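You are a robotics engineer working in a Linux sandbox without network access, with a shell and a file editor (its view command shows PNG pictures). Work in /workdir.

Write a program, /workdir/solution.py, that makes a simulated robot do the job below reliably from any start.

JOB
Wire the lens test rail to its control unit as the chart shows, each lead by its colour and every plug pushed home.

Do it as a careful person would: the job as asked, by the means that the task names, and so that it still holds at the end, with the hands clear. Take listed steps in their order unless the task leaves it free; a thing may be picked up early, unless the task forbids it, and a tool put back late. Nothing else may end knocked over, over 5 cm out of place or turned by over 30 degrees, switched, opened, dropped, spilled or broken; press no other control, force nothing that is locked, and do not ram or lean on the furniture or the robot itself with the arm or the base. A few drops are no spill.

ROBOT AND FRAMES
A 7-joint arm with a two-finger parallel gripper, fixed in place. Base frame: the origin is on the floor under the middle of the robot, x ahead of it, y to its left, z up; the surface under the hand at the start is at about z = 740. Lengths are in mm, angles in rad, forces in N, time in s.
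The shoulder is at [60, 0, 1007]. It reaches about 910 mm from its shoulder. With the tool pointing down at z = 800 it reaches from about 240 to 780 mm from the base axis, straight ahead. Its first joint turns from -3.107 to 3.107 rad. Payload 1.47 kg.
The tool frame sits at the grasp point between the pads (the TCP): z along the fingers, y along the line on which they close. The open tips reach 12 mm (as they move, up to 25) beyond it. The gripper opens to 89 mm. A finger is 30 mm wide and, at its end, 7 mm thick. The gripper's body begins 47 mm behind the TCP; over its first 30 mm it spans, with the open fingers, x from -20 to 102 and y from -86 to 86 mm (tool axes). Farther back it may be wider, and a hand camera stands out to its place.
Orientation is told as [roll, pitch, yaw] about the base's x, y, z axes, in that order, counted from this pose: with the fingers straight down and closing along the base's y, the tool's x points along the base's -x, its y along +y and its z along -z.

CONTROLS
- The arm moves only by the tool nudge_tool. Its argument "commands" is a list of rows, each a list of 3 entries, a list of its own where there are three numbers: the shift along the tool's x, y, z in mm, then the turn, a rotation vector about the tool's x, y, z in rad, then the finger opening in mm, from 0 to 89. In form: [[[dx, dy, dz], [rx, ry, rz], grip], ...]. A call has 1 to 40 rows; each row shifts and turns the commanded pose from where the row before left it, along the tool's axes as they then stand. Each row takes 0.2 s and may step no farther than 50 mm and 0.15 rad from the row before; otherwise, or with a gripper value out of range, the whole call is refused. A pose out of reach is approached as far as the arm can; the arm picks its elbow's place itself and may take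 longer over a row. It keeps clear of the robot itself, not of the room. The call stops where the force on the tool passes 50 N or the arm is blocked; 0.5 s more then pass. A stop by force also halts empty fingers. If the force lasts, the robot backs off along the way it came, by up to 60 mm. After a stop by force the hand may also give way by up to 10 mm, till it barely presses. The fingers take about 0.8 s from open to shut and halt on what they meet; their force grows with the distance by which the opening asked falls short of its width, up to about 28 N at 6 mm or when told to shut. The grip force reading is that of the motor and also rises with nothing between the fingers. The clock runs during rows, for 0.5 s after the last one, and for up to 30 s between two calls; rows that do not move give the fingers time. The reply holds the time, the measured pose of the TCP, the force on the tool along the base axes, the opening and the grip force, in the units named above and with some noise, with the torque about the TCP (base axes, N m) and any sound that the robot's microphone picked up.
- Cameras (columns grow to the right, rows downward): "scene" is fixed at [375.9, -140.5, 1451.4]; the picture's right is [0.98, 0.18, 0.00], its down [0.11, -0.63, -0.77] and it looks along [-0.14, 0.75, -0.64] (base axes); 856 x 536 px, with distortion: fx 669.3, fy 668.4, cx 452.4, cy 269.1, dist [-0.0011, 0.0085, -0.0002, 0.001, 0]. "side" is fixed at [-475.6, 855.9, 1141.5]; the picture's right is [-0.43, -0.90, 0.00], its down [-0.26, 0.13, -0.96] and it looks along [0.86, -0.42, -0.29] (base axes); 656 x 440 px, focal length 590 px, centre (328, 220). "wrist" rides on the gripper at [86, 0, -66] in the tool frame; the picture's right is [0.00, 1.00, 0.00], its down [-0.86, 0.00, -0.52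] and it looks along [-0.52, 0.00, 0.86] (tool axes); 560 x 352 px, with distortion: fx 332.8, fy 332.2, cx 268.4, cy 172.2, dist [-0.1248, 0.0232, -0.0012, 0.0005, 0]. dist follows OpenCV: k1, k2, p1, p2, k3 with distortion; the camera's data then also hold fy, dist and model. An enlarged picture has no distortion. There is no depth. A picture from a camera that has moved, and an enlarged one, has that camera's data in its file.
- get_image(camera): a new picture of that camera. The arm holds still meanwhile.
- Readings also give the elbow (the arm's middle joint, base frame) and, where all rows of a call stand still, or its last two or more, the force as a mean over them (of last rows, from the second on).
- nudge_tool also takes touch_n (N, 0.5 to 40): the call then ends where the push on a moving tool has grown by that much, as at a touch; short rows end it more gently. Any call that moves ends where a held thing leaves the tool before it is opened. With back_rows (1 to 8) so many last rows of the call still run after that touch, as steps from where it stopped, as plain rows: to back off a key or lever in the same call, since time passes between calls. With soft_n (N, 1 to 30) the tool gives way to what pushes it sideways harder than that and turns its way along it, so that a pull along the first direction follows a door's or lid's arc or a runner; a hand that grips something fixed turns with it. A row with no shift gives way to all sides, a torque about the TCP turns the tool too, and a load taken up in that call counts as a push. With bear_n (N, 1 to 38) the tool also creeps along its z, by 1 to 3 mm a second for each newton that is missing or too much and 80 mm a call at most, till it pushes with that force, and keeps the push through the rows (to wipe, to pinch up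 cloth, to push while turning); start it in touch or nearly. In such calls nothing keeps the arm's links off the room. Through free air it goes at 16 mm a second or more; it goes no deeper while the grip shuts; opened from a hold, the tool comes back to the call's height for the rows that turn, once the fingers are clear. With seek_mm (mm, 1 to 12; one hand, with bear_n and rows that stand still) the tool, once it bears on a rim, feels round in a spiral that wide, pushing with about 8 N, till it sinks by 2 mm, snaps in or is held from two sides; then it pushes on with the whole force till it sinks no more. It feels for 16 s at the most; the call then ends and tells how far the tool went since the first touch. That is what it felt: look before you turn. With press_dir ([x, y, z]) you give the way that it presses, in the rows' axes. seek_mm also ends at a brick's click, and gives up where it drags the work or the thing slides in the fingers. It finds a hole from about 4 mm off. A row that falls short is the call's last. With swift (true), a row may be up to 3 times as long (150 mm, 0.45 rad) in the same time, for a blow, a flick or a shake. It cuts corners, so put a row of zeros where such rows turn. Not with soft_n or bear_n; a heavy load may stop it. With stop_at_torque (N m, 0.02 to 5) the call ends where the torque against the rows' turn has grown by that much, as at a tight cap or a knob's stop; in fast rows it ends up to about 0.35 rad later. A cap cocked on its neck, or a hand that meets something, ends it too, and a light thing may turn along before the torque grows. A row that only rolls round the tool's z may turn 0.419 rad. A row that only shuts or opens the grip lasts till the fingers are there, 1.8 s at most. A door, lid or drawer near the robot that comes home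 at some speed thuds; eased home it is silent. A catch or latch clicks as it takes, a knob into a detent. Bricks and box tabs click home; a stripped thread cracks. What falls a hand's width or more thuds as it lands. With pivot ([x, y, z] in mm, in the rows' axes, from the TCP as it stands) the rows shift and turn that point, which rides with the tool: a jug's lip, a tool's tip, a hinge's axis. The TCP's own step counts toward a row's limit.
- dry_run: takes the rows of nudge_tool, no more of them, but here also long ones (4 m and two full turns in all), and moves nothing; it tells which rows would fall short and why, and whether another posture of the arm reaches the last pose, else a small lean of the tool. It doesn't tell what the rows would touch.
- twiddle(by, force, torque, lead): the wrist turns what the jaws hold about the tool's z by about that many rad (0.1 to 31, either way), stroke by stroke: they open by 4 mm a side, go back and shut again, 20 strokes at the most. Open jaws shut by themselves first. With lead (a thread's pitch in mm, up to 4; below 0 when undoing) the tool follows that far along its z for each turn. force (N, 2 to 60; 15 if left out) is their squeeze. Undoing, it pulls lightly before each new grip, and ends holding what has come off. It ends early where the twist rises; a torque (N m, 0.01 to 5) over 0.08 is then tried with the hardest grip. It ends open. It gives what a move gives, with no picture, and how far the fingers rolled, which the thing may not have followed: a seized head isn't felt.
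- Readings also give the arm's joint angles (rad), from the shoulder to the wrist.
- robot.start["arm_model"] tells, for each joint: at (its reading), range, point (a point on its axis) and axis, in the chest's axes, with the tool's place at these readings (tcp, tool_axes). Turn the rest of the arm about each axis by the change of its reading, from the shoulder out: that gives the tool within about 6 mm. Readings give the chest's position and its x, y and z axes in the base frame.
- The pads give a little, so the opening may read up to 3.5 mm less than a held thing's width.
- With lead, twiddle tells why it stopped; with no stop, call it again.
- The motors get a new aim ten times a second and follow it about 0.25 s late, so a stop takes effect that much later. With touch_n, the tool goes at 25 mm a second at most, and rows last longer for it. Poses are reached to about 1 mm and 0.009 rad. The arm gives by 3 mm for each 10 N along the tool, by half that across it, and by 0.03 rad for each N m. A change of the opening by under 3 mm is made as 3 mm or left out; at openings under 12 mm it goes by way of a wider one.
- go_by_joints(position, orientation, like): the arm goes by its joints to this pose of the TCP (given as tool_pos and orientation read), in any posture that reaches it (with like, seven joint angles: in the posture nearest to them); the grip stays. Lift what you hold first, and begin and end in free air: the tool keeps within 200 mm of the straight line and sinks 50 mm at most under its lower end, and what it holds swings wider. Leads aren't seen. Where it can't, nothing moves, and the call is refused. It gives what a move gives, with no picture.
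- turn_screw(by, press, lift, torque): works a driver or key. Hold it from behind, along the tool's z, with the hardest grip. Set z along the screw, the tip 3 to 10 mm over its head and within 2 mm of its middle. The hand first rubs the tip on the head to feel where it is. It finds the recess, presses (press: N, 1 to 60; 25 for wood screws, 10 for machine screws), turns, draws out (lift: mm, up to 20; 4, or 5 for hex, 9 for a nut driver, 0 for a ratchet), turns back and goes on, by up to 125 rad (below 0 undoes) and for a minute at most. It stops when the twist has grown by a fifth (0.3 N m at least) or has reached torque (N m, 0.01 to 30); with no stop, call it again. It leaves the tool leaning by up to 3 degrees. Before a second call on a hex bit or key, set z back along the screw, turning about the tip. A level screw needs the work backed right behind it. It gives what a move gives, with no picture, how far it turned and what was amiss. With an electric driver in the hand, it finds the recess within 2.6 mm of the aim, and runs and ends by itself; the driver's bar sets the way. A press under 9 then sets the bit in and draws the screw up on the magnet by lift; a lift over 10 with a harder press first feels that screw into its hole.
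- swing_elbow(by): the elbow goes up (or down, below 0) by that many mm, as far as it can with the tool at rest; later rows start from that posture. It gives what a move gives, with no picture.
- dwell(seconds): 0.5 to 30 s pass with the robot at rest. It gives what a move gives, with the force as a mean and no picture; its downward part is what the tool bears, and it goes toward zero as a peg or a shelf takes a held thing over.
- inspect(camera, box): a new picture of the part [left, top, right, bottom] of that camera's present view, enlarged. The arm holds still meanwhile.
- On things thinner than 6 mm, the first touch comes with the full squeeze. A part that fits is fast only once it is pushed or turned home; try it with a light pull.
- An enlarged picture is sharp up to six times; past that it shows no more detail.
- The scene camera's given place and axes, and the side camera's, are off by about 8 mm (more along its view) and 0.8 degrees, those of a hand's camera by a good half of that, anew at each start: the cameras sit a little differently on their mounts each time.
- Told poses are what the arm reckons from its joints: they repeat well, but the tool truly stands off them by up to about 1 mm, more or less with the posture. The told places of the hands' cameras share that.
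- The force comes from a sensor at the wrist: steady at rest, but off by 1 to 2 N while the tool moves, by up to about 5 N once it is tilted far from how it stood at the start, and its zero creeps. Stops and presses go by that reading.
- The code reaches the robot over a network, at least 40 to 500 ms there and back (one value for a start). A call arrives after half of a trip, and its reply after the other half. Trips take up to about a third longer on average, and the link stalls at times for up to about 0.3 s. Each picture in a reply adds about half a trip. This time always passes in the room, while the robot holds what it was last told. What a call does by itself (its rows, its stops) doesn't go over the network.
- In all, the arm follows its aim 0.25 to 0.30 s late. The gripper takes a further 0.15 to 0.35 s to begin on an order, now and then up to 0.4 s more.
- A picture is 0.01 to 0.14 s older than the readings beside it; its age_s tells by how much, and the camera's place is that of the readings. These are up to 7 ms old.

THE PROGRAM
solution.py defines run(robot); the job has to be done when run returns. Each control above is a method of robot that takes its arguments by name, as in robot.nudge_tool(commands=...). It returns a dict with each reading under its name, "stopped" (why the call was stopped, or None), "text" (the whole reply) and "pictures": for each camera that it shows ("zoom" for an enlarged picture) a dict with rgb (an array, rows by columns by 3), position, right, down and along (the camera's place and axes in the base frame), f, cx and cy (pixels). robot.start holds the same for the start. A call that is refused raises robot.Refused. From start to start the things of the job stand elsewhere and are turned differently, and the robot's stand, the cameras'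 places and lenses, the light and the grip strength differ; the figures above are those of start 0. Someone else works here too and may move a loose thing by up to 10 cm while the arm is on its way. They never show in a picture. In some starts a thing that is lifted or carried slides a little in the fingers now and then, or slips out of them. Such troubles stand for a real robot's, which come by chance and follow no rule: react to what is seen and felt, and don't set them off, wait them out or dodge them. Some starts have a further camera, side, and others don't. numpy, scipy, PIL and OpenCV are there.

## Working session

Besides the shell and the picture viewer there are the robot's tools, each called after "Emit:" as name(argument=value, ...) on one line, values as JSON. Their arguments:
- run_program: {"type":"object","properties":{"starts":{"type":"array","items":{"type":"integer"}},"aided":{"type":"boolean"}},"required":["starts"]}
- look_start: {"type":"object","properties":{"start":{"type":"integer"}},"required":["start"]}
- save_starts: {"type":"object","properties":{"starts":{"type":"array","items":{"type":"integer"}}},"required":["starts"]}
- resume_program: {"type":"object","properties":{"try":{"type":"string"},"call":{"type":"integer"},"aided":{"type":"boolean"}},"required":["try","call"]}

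Start 0 reads:
clock: 0.0
tool_pos: [114.4, 470.3, 1025.6]
orientation: [0.002, 0.0, 0.004]
contact_force: [0.0, 0.0, 0.0]
ft_torque: [0.0, 0.0, 0.0]
width: 88.7
gripper_force: 0.0
joint angles: [1.45, -0.017, 0.005, 1.894, 0.0, 1.265, -1.689]
elbow: [64.7, 46.9, 1301.1]
chest position: [0.0, 0.0, 1007.1]
chest axes: [[1.0, 0.0004, 0.0], [-0.0004, 1.0, 0.0], [0.0, 0.0, 1.0]]
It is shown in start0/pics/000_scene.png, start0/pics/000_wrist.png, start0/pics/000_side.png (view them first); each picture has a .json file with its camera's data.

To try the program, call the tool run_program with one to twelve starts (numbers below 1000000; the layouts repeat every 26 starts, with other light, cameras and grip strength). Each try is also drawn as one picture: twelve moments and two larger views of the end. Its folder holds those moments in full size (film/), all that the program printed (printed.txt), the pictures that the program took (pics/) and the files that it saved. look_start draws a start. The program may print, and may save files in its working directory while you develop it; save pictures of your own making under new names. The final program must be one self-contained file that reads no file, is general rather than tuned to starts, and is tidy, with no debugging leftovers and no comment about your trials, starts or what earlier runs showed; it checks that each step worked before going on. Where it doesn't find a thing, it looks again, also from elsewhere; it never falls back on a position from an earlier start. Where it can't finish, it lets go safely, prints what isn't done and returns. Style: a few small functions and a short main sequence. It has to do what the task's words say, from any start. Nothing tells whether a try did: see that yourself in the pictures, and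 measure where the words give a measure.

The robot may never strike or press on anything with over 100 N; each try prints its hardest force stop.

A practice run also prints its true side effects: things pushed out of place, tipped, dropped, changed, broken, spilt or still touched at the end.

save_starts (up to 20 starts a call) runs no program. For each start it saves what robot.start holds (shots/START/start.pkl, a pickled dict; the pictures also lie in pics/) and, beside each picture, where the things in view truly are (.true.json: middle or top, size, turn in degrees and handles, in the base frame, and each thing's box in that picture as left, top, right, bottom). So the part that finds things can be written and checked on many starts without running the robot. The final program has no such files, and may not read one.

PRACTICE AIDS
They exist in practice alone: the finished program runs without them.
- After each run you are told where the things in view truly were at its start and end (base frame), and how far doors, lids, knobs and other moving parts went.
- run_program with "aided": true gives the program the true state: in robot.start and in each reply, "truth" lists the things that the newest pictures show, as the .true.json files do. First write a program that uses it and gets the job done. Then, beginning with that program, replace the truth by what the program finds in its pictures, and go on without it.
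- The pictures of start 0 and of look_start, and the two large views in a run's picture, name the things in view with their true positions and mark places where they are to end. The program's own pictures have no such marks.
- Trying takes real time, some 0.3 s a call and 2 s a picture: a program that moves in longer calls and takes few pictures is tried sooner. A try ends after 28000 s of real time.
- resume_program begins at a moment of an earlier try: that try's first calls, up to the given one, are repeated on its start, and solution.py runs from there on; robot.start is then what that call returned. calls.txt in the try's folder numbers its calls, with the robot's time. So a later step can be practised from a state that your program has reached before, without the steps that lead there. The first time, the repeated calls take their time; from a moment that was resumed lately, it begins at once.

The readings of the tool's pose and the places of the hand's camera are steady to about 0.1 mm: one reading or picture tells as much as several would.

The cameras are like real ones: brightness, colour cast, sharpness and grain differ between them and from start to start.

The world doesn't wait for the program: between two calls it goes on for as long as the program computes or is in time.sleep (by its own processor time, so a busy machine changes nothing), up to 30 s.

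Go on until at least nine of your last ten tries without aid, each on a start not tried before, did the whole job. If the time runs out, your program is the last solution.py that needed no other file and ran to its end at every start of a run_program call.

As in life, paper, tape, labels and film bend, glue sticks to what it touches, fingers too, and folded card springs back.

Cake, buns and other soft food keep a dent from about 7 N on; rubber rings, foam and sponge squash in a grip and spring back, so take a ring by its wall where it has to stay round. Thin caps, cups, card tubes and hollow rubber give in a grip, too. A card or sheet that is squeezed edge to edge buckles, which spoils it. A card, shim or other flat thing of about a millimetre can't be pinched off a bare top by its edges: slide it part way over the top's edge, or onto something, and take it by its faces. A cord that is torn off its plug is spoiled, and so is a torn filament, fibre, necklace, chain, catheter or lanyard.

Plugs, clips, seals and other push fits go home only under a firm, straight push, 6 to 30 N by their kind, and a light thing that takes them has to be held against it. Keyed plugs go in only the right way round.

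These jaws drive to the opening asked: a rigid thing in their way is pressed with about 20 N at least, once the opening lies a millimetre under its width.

```bash
cd /workdir; ls -laR . | head -50; for f in start0/pics/*.json; do echo $f; cat $f; echo; done; nproc; free -g; python3 -c "import sys,cv2,numpy,scipy;print(sys.version,cv2.__version__,numpy.__version__,scipy.__version__)"
```

```text
.:
total 16
drwxr-xr-x  4 agent agent 4096 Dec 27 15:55 .
drwxr-xr-x 22 root  root  4096 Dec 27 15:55 ..
drwxr-xr-x  2 agent agent 4096 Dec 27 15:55 pics
drwxr-xr-x  3 agent agent 4096 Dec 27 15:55 start0

./pics:
total 8
drwxr-xr-x 2 agent agent 4096 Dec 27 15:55 .
drwxr-xr-x 4 agent agent 4096 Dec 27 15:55 ..

./start0:
total 12
drwxr-xr-x 3 agent agent 4096 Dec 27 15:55 .
drwxr-xr-x 4 agent agent 4096 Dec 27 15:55 ..
drwxr-xr-x 2 agent agent 4096 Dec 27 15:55 pics

./start0/pics:
total 1300
drwxr-xr-x 2 agent agent   4096 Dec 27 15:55 .
drwxr-xr-x 3 agent agent   4096 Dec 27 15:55 ..
-rw-r--r-- 1 agent agent    274 Jan  1  1970 000_scene.json
-rw-r--r-- 1 agent agent 593888 Jan  1  1970 000_scene.png
-rw-r--r-- 1 agent agent    198 Jan  1  1970 000_side.json
-rw-r--r-- 1 agent agent 423624 Jan  1  1970 000_side.png
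-rw-r--r-- 1 agent agent    270 Jan  1  1970 000_wrist.json
-rw-r--r-- 1 agent agent 287237 Jan  1  1970 000_wrist.png
start0/pics/000_scene.json
{"position": [375.9, -140.5, 1451.4], "right": [0.9841, 0.1774, 0.0], "down": [0.1139, -0.6322, -0.7664], "along": [-0.1359, 0.7542, -0.6424], "f": 669.3, "cx": 452.4, "cy": 269.1, "fy": 668.4, "dist": [-0.0011, 0.0085, -0.0002, 0.001, 0], "model": "radial", "age_s": 0.085}
start0/pics/000_side.json
{"position": [-475.6, 855.9, 1141.5], "right": [-0.4343, -0.9008, 0.0], "down": [-0.2611, 0.1259, -0.9571], "along": [0.8621, -0.4157, -0.2899], "f": 590.5, "cx": 328.0, "cy": 220.0, "age_s": 0.043}
start0/pics/000_wrist.json
{"position": [28.0, 470.7, 1091.3], "right": [-0.001, 1.0, 0.0018], "down": [0.8555, -0.0001, 0.5178], "along": [0.5178, 0.002, -0.8555], "f": 332.8, "cx": 268.4, "cy": 172.2, "fy": 332.2, "dist": [-0.1248, 0.0232, -0.0012, 0.0005, 0], "model": "radial", "age_s": 0.031}
2
               total        used        free      shared  buff/cache   available
Mem:               3           0           3           0           0           3
Swap:              0           0           0
3.13.15 (main, Aug  5 2026, 12:25:43) [GCC 15.3.0] 4.12.0 2.3.5 1.16.1
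```

View /workdir/start0/pics/000_scene.png

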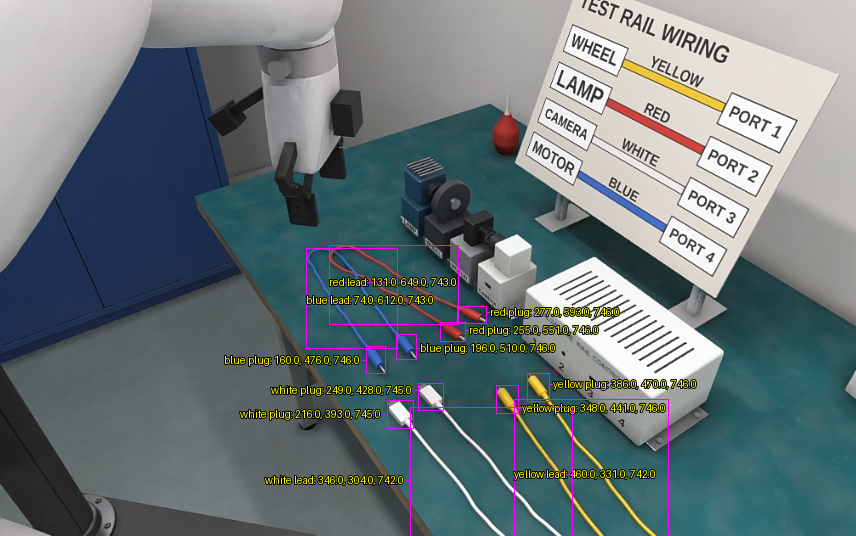

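View /workdir/start0/pics/000_wrist.png

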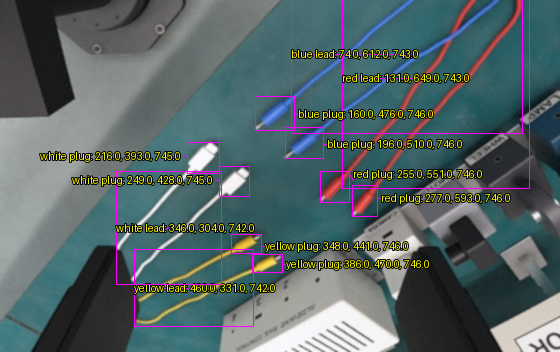

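View /workdir/start0/pics/000_side.png

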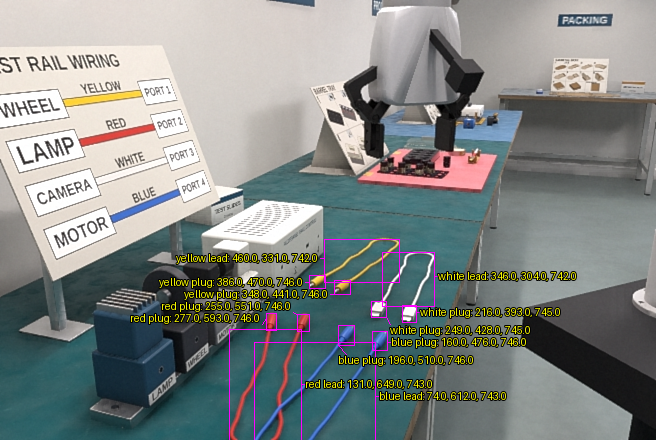

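Emit:
save_starts(starts=[0,1,2,3,4,5,6,7,8,9,10,11,12])

```text
shots/0: start.pkl, pics/000_scene.true.json, pics/000_wrist.true.json, pics/000_side.true.json
shots/1: start.pkl, pics/000_scene.true.json, pics/000_wrist.true.json, pics/000_side.true.json
shots/2: start.pkl, pics/000_scene.true.json, pics/000_wrist.true.json, pics/000_side.true.json
shots/3: start.pkl, pics/000_scene.true.json, pics/000_wrist.true.json, pics/000_side.true.json
shots/4: start.pkl, pics/000_scene.true.json, pics/000_wrist.true.json, pics/000_side.true.json
shots/5: start.pkl, pics/000_scene.true.json, pics/000_wrist.true.json, pics/000_side.true.json
shots/6: start.pkl, pics/000_scene.true.json, pics/000_wrist.true.json, pics/000_side.true.json
shots/7: start.pkl, pics/000_scene.true.json, pics/000_wrist.true.json, pics/000_side.true.json
shots/8: start.pkl, pics/000_scene.true.json, pics/000_wrist.true.json, pics/000_side.true.json
shots/9: start.pkl, pics/000_scene.true.json, pics/000_wrist.true.json, pics/000_side.true.json
shots/10: start.pkl, pics/000_scene.true.json, pics/000_wrist.true.json, pics/000_side.true.json
shots/11: start.pkl, pics/000_scene.true.json, pics/000_wrist.true.json, pics/000_side.true.json
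shots/12: start.pkl, pics/000_scene.true.json, pics/000_wrist.true.json, pics/000_side.true.json
```

Emit:
look_start(start=1)

```text
clock: 0.0
tool_pos: [373.7, 116.9, 1086.7]
orientation: [0.0, 0.0, 0.0]
contact_force: [0.0, 0.0, 0.0]
ft_torque: [0.0, 0.0, 0.0]
width: 88.8
gripper_force: 0.1
joint angles: [1.213, -0.63, -0.602, 2.14, -0.34, 1.545, -2.426]
elbow: [40.1, -139.0, 1269.1]
chest position: [0.1, -0.0, 1007.1]
chest axes: [[1.0, 0.0004, 0.0], [-0.0004, 1.0, 0.0], [0.0, 0.0, 1.0]]
pictures: runs/002_start1/pics/000_scene.png, runs/002_start1/pics/000_wrist.png, runs/002_start1/pics/000_side.png
```

Emit:
save_starts(starts=[13,14,15,16,17,18,19,20,21,22,23,24,25])

```text
shots/13: start.pkl, pics/000_scene.true.json, pics/000_wrist.true.json, pics/000_side.true.json
shots/14: start.pkl, pics/000_scene.true.json, pics/000_wrist.true.json, pics/000_side.true.json
shots/15: start.pkl, pics/000_scene.true.json, pics/000_wrist.true.json, pics/000_side.true.json
shots/16: start.pkl, pics/000_scene.true.json, pics/000_wrist.true.json, pics/000_side.true.json
shots/17: start.pkl, pics/000_scene.true.json, pics/000_wrist.true.json, pics/000_side.true.json
shots/18: start.pkl, pics/000_scene.true.json, pics/000_wrist.true.json, pics/000_side.true.json
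shots/19: start.pkl, pics/000_scene.true.json, pics/000_wrist.true.json, pics/000_side.true.json
shots/20: start.pkl, pics/000_scene.true.json, pics/000_wrist.true.json, pics/000_side.true.json
shots/21: start.pkl, pics/000_scene.true.json, pics/000_wrist.true.json, pics/000_side.true.json
shots/22: start.pkl, pics/000_scene.true.json, pics/000_wrist.true.json, pics/000_side.true.json
shots/23: start.pkl, pics/000_scene.true.json, pics/000_wrist.true.json, pics/000_side.true.json
shots/24: start.pkl, pics/000_scene.true.json, pics/000_wrist.true.json, pics/000_side.true.json
shots/25: start.pkl, pics/000_scene.true.json, pics/000_wrist.true.json, pics/000_side.true.json
```

```bash
cd /workdir; ls shots/0 shots/0/pics; cat shots/0/pics/000_scene.true.json; echo; python3 -c "
import pickle
s=pickle.load(open('shots/0/start.pkl','rb'))
for k,v in s.items():
    if k=='pictures':
        for c,p in v.items(): print(c,{a:(b if a!='rgb' else b.shape) for a,b in p.items()})
    else: print(k,repr(v))
"; pip list 2>/dev/null; fc-list | head
```

```text
shots/0:
pics
start.pkl

shots/0/pics:
000_scene.json
000_scene.png
000_scene.true.json
000_side.json
000_side.png
000_side.true.json
000_wrist.json
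000_wrist.png
000_wrist.true.json
{"time_s": 0.0, "things": [{"name": "yellow lead", "centre": [460.0, 331.0, 742.0], "corners": [[400.0, 452.0, 746.0], [361.0, 423.0, 746.0], [516.0, 229.0, 742.0], [543.0, 248.0, 742.0]], "top_z": 746.0, "box": [514, 399, 668, 554]}, {"name": "yellow plug", "centre": [348.0, 441.0, 746.0], "size": [13.0, 13.0, 50.0], "yaw": 37.0, "tilt": 90, "foot_top_z": [740.0, 753.0], "box": [496, 385, 518, 413]}, {"name": "yellow plug", "centre": [386.0, 470.0, 746.0], "size": [13.0, 13.0, 50.0], "yaw": 37.0, "tilt": 90, "foot_top_z": [740.0, 753.0], "box": [527, 373, 549, 401]}, {"name": "red lead", "centre": [131.0, 649.0, 743.0], "corners": [[256.0, 602.0, 746.0], [42.0, 720.0, 746.0], [22.0, 689.0, 745.0], [236.0, 564.0, 746.0]], "top_z": 746.0, "box": [329, 245, 458, 324]}, {"name": "red plug", "centre": [255.0, 551.0, 746.0], "size": [13.0, 13.0, 50.0], "yaw": -125.0, "tilt": 90, "foot_top_z": [739.0, 754.0], "box": [440, 322, 465, 341]}, {"name": "red plug", "centre": [277.0, 593.0, 746.0], "size": [13.0, 13.0, 50.0], "yaw": -116.0, "tilt": 90, "foot_top_z": [740.0, 753.0], "box": [457, 306, 486, 323]}, {"name": "white lead", "centre": [346.0, 304.0, 742.0], "corners": [[443.0, 238.0, 742.0], [265.0, 412.0, 745.0], [232.0, 377.0, 745.0], [424.0, 210.0, 742.0]], "top_z": 745.0, "box": [410, 407, 572, 554]}, {"name": "white plug", "centre": [216.0, 393.0, 745.0], "size": [17.0, 10.0, 49.0], "yaw": 47.0, "tilt": 90, "foot_top_z": [740.0, 750.0], "box": [387, 400, 413, 428]}, {"name": "white plug", "centre": [249.0, 428.0, 745.0], "size": [17.0, 10.0, 49.0], "yaw": 47.0, "tilt": 90, "foot_top_z": [740.0, 750.0], "box": [418, 383, 443, 410]}, {"name": "blue lead", "centre": [74.0, 612.0, 743.0], "corners": [[7.0, 710.0, 742.0], [-16.0, 693.0, 742.0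], [144.0, 495.0, 746.0], [179.0, 528.0, 746.0]], "top_z": 746.0, "box": [306, 248, 397, 348]}, {"name": "blue plug", "centre": [160.0, 476.0, 746.0], "size": [13.0, 13.0, 54.0], "yaw": -138.0, "tilt": 90, "foot_top_z": [740.0, 753.0], "box": [366, 346, 385, 373]}, {"name": "blue plug", "centre": [196.0, 510.0, 746.0], "size": [13.0, 13.0, 54.0], "yaw": -138.0, "tilt": 90, "foot_top_z": [740.0, 753.0], "box": [396, 334, 416, 359]}]}
stopped None
text 'clock: 0.0\ntool_pos: [114.4, 470.3, 1025.6]\norientation: [0.002, 0.0, 0.004]\ncontact_force: [0.0, 0.0, 0.0]\nft_torque: [0.0, 0.0, 0.0]\nwidth: 88.7\ngripper_force: 0.0\njoint angles: [1.45, -0.017, 0.005, 1.894, 0.0, 1.265, -1.689]\nelbow: [64.7, 46.9, 1301.1]\nchest position: [0.0, 0.0, 1007.1]\nchest axes: [[1.0, 0.0004, 0.0], [-0.0004, 1.0, 0.0], [0.0, 0.0, 1.0]]'
clock 0.0
tool_pos [114.4, 470.3, 1025.6]
orientation [0.002, 0.0, 0.004]
contact_force [0.0, 0.0, 0.0]
ft_torque [0.0, 0.0, 0.0]
width 88.7
gripper_force 0.0
joint angles [1.45, -0.017, 0.005, 1.894, 0.0, 1.265, -1.689]
elbow [64.7, 46.9, 1301.1]
chest position [0.0, 0.0, 1007.1]
chest axes [[1.0, 0.0004, 0.0], [-0.0004, 1.0, 0.0], [0.0, 0.0, 1.0]]
scene {'position': array([ 375.9, -140.5, 1451.4]), 'right': array([0.9841, 0.1774, 0.    ]), 'down': array([ 0.1139, -0.6322, -0.7664]), 'along': array([-0.1359,  0.7542, -0.6424]), 'f': 669.3, 'cx': 452.4, 'cy': 269.1, 'fy': 668.4, 'dist': array([-0.0011,  0.0085, -0.0002,  0.001 ,  0.    ]), 'model': 'radial', 'age_s': 0.085, 'rgb': (536, 856, 3)}
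wrist {'position': array([  28. ,  470.7, 1091.3]), 'right': array([-0.001 ,  1.    ,  0.0018]), 'down': array([ 8.555e-01, -1.000e-04,  5.178e-01]), 'along': array([ 0.5178,  0.002 , -0.8555]), 'f': 332.8, 'cx': 268.4, 'cy': 172.2, 'fy': 332.2, 'dist': array([-0.1248,  0.0232, -0.0012,  0.0005,  0.    ]), 'model': 'radial', 'age_s': 0.031, 'rgb': (352, 560, 3)}
side {'position': array([-475.6,  855.9, 1141.5]), 'right': array([-0.4343, -0.9008,  0.    ]), 'down': array([-0.2611,  0.1259, -0.9571]), 'along': array([ 0.8621, -0.4157, -0.2899]), 'f': 590.5, 'cx': 328.0, 'cy': 220.0, 'age_s': 0.043, 'rgb': (440, 656, 3)}
arm_model {'at': [1.45019, -0.0178, 0.00506, 1.89316, -0.00017, 1.26501, -1.68896], 'range': [[-3.05433, 3.05433], [-2.02458, 2.05949], [-3.05433, 3.05433], [-0.05236, 3.15905], [-3.05433, 3.05433], [-1.65806, 3.10669], [-3.05433, 3.05433]], 'point': [[60.0, 0.0, 0.0], [60.0, 0.0, 0.0], [59.4, -5.2, 293.0], [65.4, 46.9, 293.9], [105.7, 394.6, 265.2], [105.7, 394.6, 265.2], [114.5, 470.2, 168.3]], 'axis': [[0.0, 0.0, 1.0], [-0.9927, 0.1202, 0.0], [-0.0021, -0.0177, 0.9998], [-0.9933, 0.1152, -0.0001], [0.11, 0.9477, -0.2998], [-0.9933, 0.1152, -0.0002], [0.0004, 0.0014, -1.0]], 'slides': [False, False, False, False, False, False, False], 'tcp': [114.6, 470.4, 18.5], 'tool_axes': [[-1.0, -0.0027, -0.0004], [-0.0027, 1.0, 0.0014], [0.0004, 0.0014, -1.0]]}bash: fc-list: command not found
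```

```bash
cd /workdir; mkdir -p view; cat > mont.py <<'E'
import pickle,cv2,numpy as np,sys
for cam,n,cols in (('scene',4,2),('wrist',9,3),('side',6,3)):
    ims=[]
    for s in range(26):
        st=pickle.load(open(f'shots/{s}/start.pkl','rb'))
        if cam not in st['pictures']: print('no',cam,s); continue
        im=st['pictures'][cam]['rgb'][:,:,::-1].copy()
        cv2.putText(im,str(s),(5,25),0,0.9,(0,0,255),2)
        ims.append(im)
    H=max(i.shape[0] for i in ims);W=max(i.shape[1] for i in ims)
    print(cam,set(i.shape for i in ims))
    for k in range(0,len(ims),n):
        M=np.zeros((H*((n+cols-1)//cols),W*cols,3),np.uint8)
        for j,im in enumerate(ims[k:k+n]):
            M[j//cols*H:j//cols*H+im.shape[0],j%cols*W:j%cols*W+im.shape[1]]=im
        cv2.imwrite(f'view/{cam}{k//n}.jpg',M)
for s in range(26):
    st=pickle.load(open(f'shots/{s}/start.pkl','rb'))
    print(s,st['tool_pos'],st['orientation'],st['pictures']['scene']['position'],st['pictures']['scene']['f'],st['pictures']['wrist']['f'],st['chest position'])
E
python3 mont.py
```

```text
scene {(536, 856, 3)}
wrist {(352, 560, 3)}
side {(440, 656, 3)}
0 [114.4, 470.3, 1025.6] [0.002, 0.0, 0.004] [ 375.9 -140.5 1451.4] 669.3 332.8 [0.0, 0.0, 1007.1]
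1 [373.7, 116.9, 1086.7] [0.0, 0.0, 0.0] [ 733.9 -191.9 1255.2] 734.5 332.8 [0.1, -0.0, 1007.1]
2 [45.9, 475.9, 1115.9] [0.0, 0.0, 0.002] [ 431.5 -264.5 1350.2] 649.4 332.8 [-0.1, 0.0, 1007.1]
3 [314.2, 398.2, 1045.3] [-0.002, 0.002, 0.0] [ 523.  -243.1 1090.2] 698.8 332.8 [0.0, 0.0, 1007.1]
4 [30.4, 498.5, 1108.6] [0.001, 0.0, 0.002] [ 497.  -298.  1121.9] 717.9 332.8 [-0.0, -0.1, 1006.8]
5 [446.8, 119.5, 1028.7] [0.0, 0.0, -0.002] [ 200.3 -436.4 1199.7] 730.2 332.8 [0.2, 0.2, 1007.0]
6 [454.4, 171.1, 1034.1] [0.0, 0.0, -0.001] [  75.9 -444.3 1156.7] 751.3 332.8 [0.1, 0.0, 1007.0]
7 [32.2, 464.0, 1128.3] [-0.002, -0.002, 0.0] [ 627.6  -55.1 1476.7] 612.4 332.8 [0.1, -0.2, 1006.9]
8 [259.9, 329.4, 1021.0] [-0.003, 0.0, 0.002] [ 611.  -366.3 1154.1] 647.2 332.8 [-0.1, -0.1, 1006.9]
9 [451.5, 100.6, 1039.8] [0.0, 0.001, 0.0] [-134.1  773.  1146.2] 738.4 332.8 [-0.1, 0.1, 1007.0]
10 [283.9, 377.7, 1110.9] [0.0, 0.0, 0.0] [-516.3  780.7 1155.2] 678.9 332.8 [-0.1, -0.1, 1007.0]
11 [240.5, 420.4, 1127.3] [0.0, 0.0, 0.002] [ 356.9 -290.5 1156.7] 675.4 332.8 [-0.1, 0.1, 1006.8]
12 [127.0, 416.0, 1108.1] [0.0, 0.0, 0.0] [  41.9 -396.7 1120.6] 736.5 332.8 [0.1, 0.0, 1007.0]
13 [345.8, 133.0, 1105.9] [-0.002, 0.0, 0.002] [ 684.7 -288.6 1088.5] 648.1 332.8 [0.0, 0.2, 1006.9]
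14 [358.3, 382.6, 1099.4] [0.0, 0.0, 0.0] [-310.8  717.5 1493.2] 713.1 332.8 [0.1, -0.1, 1006.9]
15 [415.7, 334.1, 1029.6] [0.0, 0.0, 0.0] [ 146.7 -396.6 1343.6] 677.9 332.8 [-0.0, 0.2, 1006.9]
16 [-27.6, 396.6, 1115.4] [0.0, -0.002, 0.0] [ 447.7 -275.6 1340.9] 631.0 332.8 [0.1, -0.0, 1006.9]
17 [303.4, 372.6, 1106.1] [0.0, 0.0, 0.002] [ 530.6 -287.9 1146.8] 709.5 332.8 [0.1, 0.1, 1007.0]
18 [391.6, -2.7, 1057.4] [0.0, 0.0, -0.002] [ 126.4  975.8 1273.1] 668.8 332.8 [0.1, -0.1, 1006.9]
19 [360.3, 394.5, 1088.7] [0.0, 0.0, 0.0] [ 527.3 -402.6 1127.9] 664.9 332.8 [-0.2, -0.0, 1006.9]
20 [124.0, 495.7, 1129.0] [-0.002, 0.0, 0.0] [-377.7  602.6 1423. ] 689.6 332.8 [0.1, 0.1, 1007.0]
21 [284.8, 285.5, 1044.9] [0.0, 0.0, 0.0] [ 215.6 -408.9 1420.7] 616.0 332.8 [0.0, -0.2, 1006.9]
22 [333.2, 132.2, 1122.0] [0.0, 0.0, 0.002] [ 274.2 -383.6 1179.8] 753.5 332.8 [0.1, -0.2, 1007.0]
23 [329.5, 420.1, 1122.3] [0.0, 0.0, 0.0] [ 537.2 -296.4 1159.5] 681.4 332.8 [0.1, -0.2, 1007.0]
24 [49.6, 471.6, 1037.7] [0.0, 0.0, 0.0] [ 596.6 -353.  1212.9] 627.1 332.8 [0.2, 0.1, 1007.1]
25 [-39.2, 399.9, 1052.4] [0.0, 0.0, 0.002] [ 310.9 -460.7 1204.8] 703.8 332.8 [0.2, -0.0, 1007.1]
```

View /workdir/view/scene0.jpg

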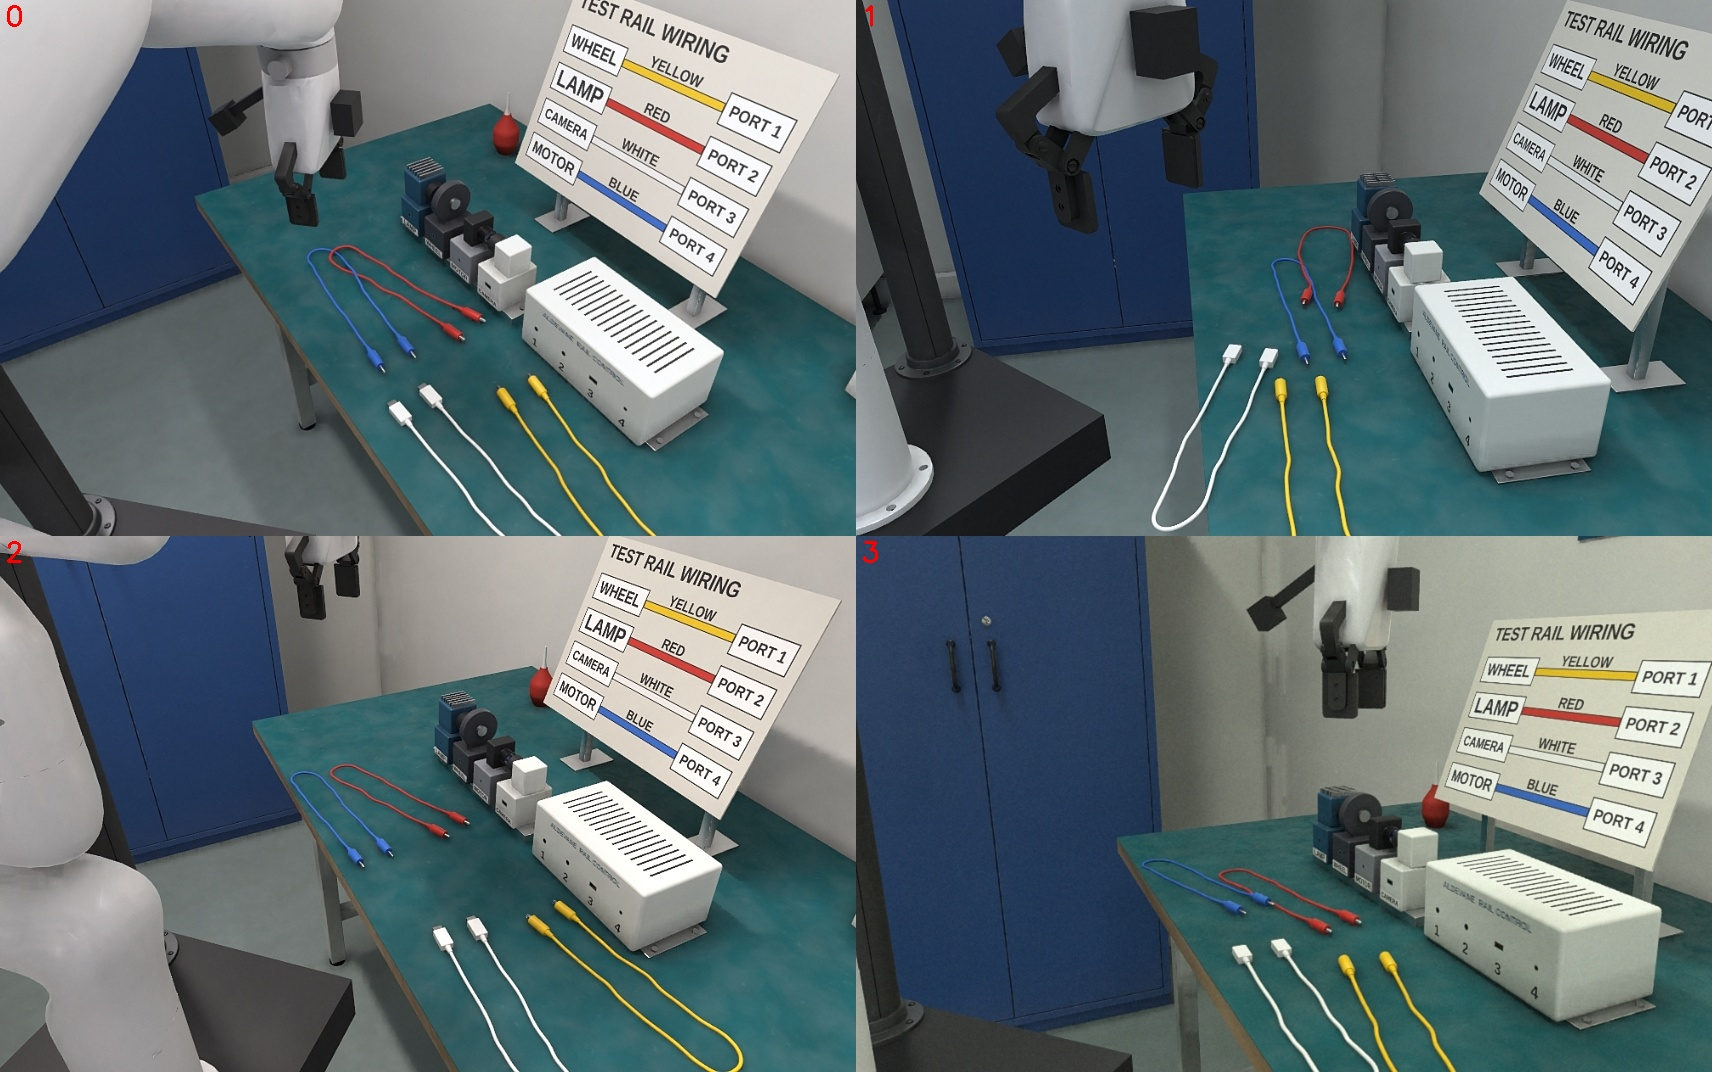

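View /workdir/view/scene1.jpg

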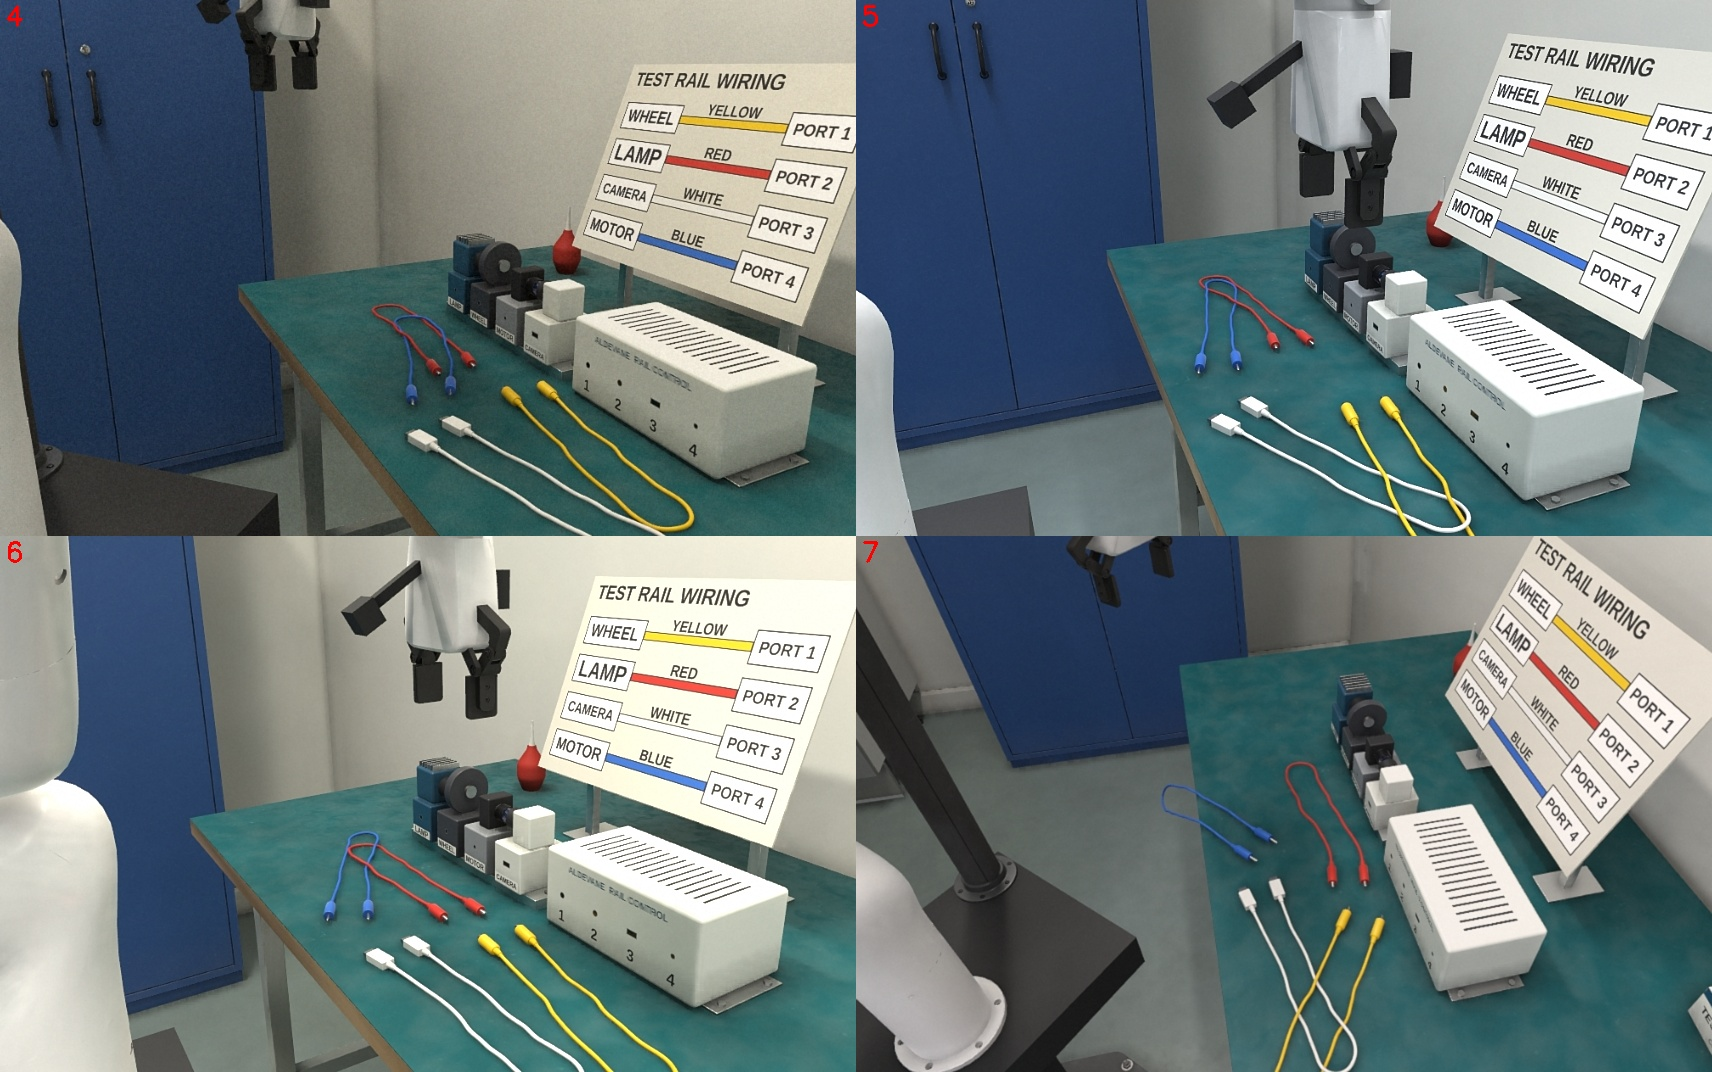

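```bash
cd /workdir; cat > mont2.py <<'E'
import pickle,cv2,numpy as np,sys,json
ims=[]
for s in range(8,26):
    st=pickle.load(open(f'shots/{s}/start.pkl','rb'))
    im=cv2.resize(st['pictures']['scene']['rgb'][:,:,::-1],None,fx=0.7,fy=0.7,interpolation=cv2.INTER_AREA)
    cv2.putText(im,str(s),(5,25),0,0.9,(0,0,255),2)
    ims.append(im)
for k in range(2):
    cv2.imwrite(f'view/sc{k}.jpg',np.vstack([np.hstack(ims[k*9+r*3:k*9+r*3+3]) for r in range(3)]))
for s in range(26):
    d={}
    for c in ('scene','wrist','side'):
        for t in json.load(open(f'shots/{s}/pics/000_{c}.true.json'))['things']:
            d[(t['name'],tuple(t['centre']))]=t
    print(s,' | '.join(f"{k[0][0]} {int(t['centre'][0])},{int(t['centre'][1])},{int(t['centre'][2])} {t.get('yaw')}" for k,t in sorted(d.items()) if 'plug' in k[0]), set(k[0] for k in d if 'plug' not in k[0] and 'lead' not in k[0]))
E
python3 mont2.py
```

```text
0 b 160,476,746 -138.0 | b 196,510,746 -138.0 | r 255,551,746 -125.0 | r 277,593,746 -116.0 | w 216,393,745 47.0 | w 249,428,745 47.0 | y 348,441,746 37.0 | y 386,470,746 37.0 set()
1 b 281,441,746 -134.0 | b 314,476,746 -134.0 | r 199,565,746 -156.0 | r 243,585,746 -156.0 | w 207,389,745 23.0 | w 251,408,745 23.0 | y 305,361,746 40.0 | y 342,392,746 40.0 set()
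2 b 73,428,746 -130.0 | b 104,465,746 -130.0 | r 168,530,746 -114.0 | r 188,574,746 -114.0 | w 248,310,745 40.0 | w 285,341,745 40.0 | y 361,371,746 54.0 | y 389,410,746 54.0 set()
3 b 95,555,746 -119.0 | b 117,597,746 -117.0 | r 226,535,746 -123.0 | r 252,576,746 -123.0 | w 168,429,745 41.0 | w 204,461,745 41.0 | y 293,440,746 30.0 | y 334,464,746 30.0 set()
4 b 211,442,746 -157.0 | b 247,481,746 -163.0 | r 209,529,746 -144.0 | r 245,567,746 -146.0 | w 260,345,745 60.0 | w 284,387,745 60.0 | y 325,476,746 39.0 | y 363,506,746 39.0 set()
5 b 378,388,746 161.0 | b 423,378,746 169.0 | r 486,413,746 172.0 | r 529,407,746 -173.0 | w 371,242,745 30.0 | w 412,265,745 23.0 | y 506,209,746 -8.0 | y 554,205,746 -5.0 set()
6 b 382,355,746 151.0 | b 424,332,746 154.0 | r 493,278,746 178.0 | r 540,266,746 179.0 | w 383,217,745 11.0 | w 431,220,745 7.0 | y 500,175,746 -5.0 | y 548,171,746 -9.0 set()
7 b 200,418,746 -96.0 | b 205,466,746 -95.0 | r 338,454,746 -146.0 | r 378,481,746 -146.0 | w 258,349,745 58.0 | w 283,388,745 51.0 | y 394,392,746 9.0 | y 442,404,746 12.0 set()
8 b 198,412,746 -96.0 | b 204,460,746 -96.0 | r 290,492,746 -143.0 | r 328,521,746 -143.0 | w 372,239,745 41.0 | w 411,269,745 33.0 | y 446,312,746 31.0 | y 485,334,746 20.0 set()
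9 b 316,205,746 -172.0 | b 364,212,746 -172.0 | r 424,297,746 -177.0 | r 472,300,746 -177.0 | w 337,135,745 -32.0 | w 378,109,745 -32.0 | y 467,157,746 -23.0 | y 511,138,746 -23.0 set()
10 b 109,530,746 -143.0 | b 147,559,746 -143.0 | r 243,461,746 -154.0 | r 287,482,746 -154.0 | w 197,318,745 38.0 | w 235,348,745 38.0 | y 351,346,746 56.0 | y 377,386,746 56.0 set()
11 b 193,467,746 -139.0 | b 220,505,746 -127.0 | r 281,537,746 -121.0 | r 300,579,746 -117.0 | w 258,357,745 45.0 | w 292,392,745 45.0 | y 346,436,746 75.0 | y 358,482,746 75.0 set()
12 b 386,362,746 -156.0 | b 430,381,746 -156.0 | r 482,382,746 -168.0 | r 529,392,746 -168.0 | w 395,252,745 -8.0 | w 442,245,745 -8.0 | y 532,281,746 5.0 | y 580,285,746 4.0 set()
13 b 180,458,746 -139.0 | b 213,490,746 -135.0 | r 212,375,746 -131.0 | r 239,418,746 -144.0 | w 329,282,745 29.0 | w 371,305,745 29.0 | y 278,436,746 23.0 | y 323,454,746 23.0 set()
14 b 98,376,746 -159.0 | b 142,394,746 -153.0 | r 220,406,746 -137.0 | r 254,440,746 -136.0 | w 222,223,745 54.0 | w 250,262,745 54.0 | y 349,297,746 42.0 | y 385,330,746 42.0 set()
15 b 393,371,746 174.0 | b 441,367,746 174.0 | r 509,263,746 -170.0 | r 557,271,746 -170.0 | w 392,81,745 32.0 | w 433,107,745 32.0 | y 475,182,746 -35.0 | y 515,154,746 -35.0 set()
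16 b 191,360,746 -157.0 | b 235,381,746 -156.0 | r 220,459,747 -141.0 | r 268,482,746 -144.0 | w 256,267,745 43.0 | w 291,300,745 43.0 | y 307,394,746 28.0 | y 350,417,746 28.0 set()
17 b 310,495,746 -127.0 | b 362,510,746 -142.0 | r 251,513,746 -137.0 | r 288,546,746 -152.0 | w 214,395,745 12.0 | w 261,405,745 11.0 | y 366,371,746 69.0 | y 383,416,746 69.0 set()
18 b 311,359,746 159.0 | b 356,344,746 160.0 | r 477,356,746 -170.0 | r 525,365,746 -170.0 | w 339,227,745 -8.0 | w 386,221,745 -8.0 | y 468,201,746 -10.0 | y 516,193,746 -10.0 set()
19 b 203,422,746 -148.0 | b 244,448,746 -148.0 | r 241,540,746 -148.0 | r 282,565,746 -148.0 | w 396,247,745 42.0 | w 432,279,745 42.0 | y 360,429,746 65.0 | y 380,473,746 65.0 set()
20 b 229,460,746 -101.0 | b 239,507,746 -101.0 | r 305,515,746 -134.0 | r 338,550,746 -134.0 | w 266,327,745 23.0 | w 310,346,745 23.0 | y 397,362,746 16.0 | y 443,375,746 16.0 set()
21 b 314,220,746 175.0 | b 361,215,746 175.0 | r 466,355,746 -161.0 | r 511,370,746 -161.0 | w 319,107,745 6.0 | w 367,112,745 6.0 | y 455,133,746 2.0 | y 503,135,746 2.0 set()
22 b 117,357,746 -105.0 | b 129,403,746 -105.0 | r 122,513,746 -144.0 | r 161,541,746 -144.0 | w 186,290,745 80.0 | w 191,337,745 78.0 | y 207,379,747 -123.0 | y 236,420,746 -144.0 set()
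23 b 226,436,746 -164.0 | b 272,450,746 -164.0 | r 173,498,747 -143.0 | r 211,527,746 -143.0 | w 224,321,745 36.0 | w 264,347,745 32.0 | y 304,384,746 23.0 | y 350,404,746 21.0 set()
24 b 131,404,746 -124.0 | b 158,444,746 -124.0 | r 249,487,746 -111.0 | r 266,532,746 -111.0 | w 342,231,745 18.0 | w 388,246,745 18.0 | y 276,358,746 43.0 | y 312,390,746 43.0 set()
25 b 164,398,746 -161.0 | b 209,413,746 -162.0 | r 182,490,746 -143.0 | r 220,519,746 -143.0 | w 203,270,745 54.0 | w 231,309,745 54.0 | y 343,200,747 38.0 | y 398,250,746 37.0 set()
```

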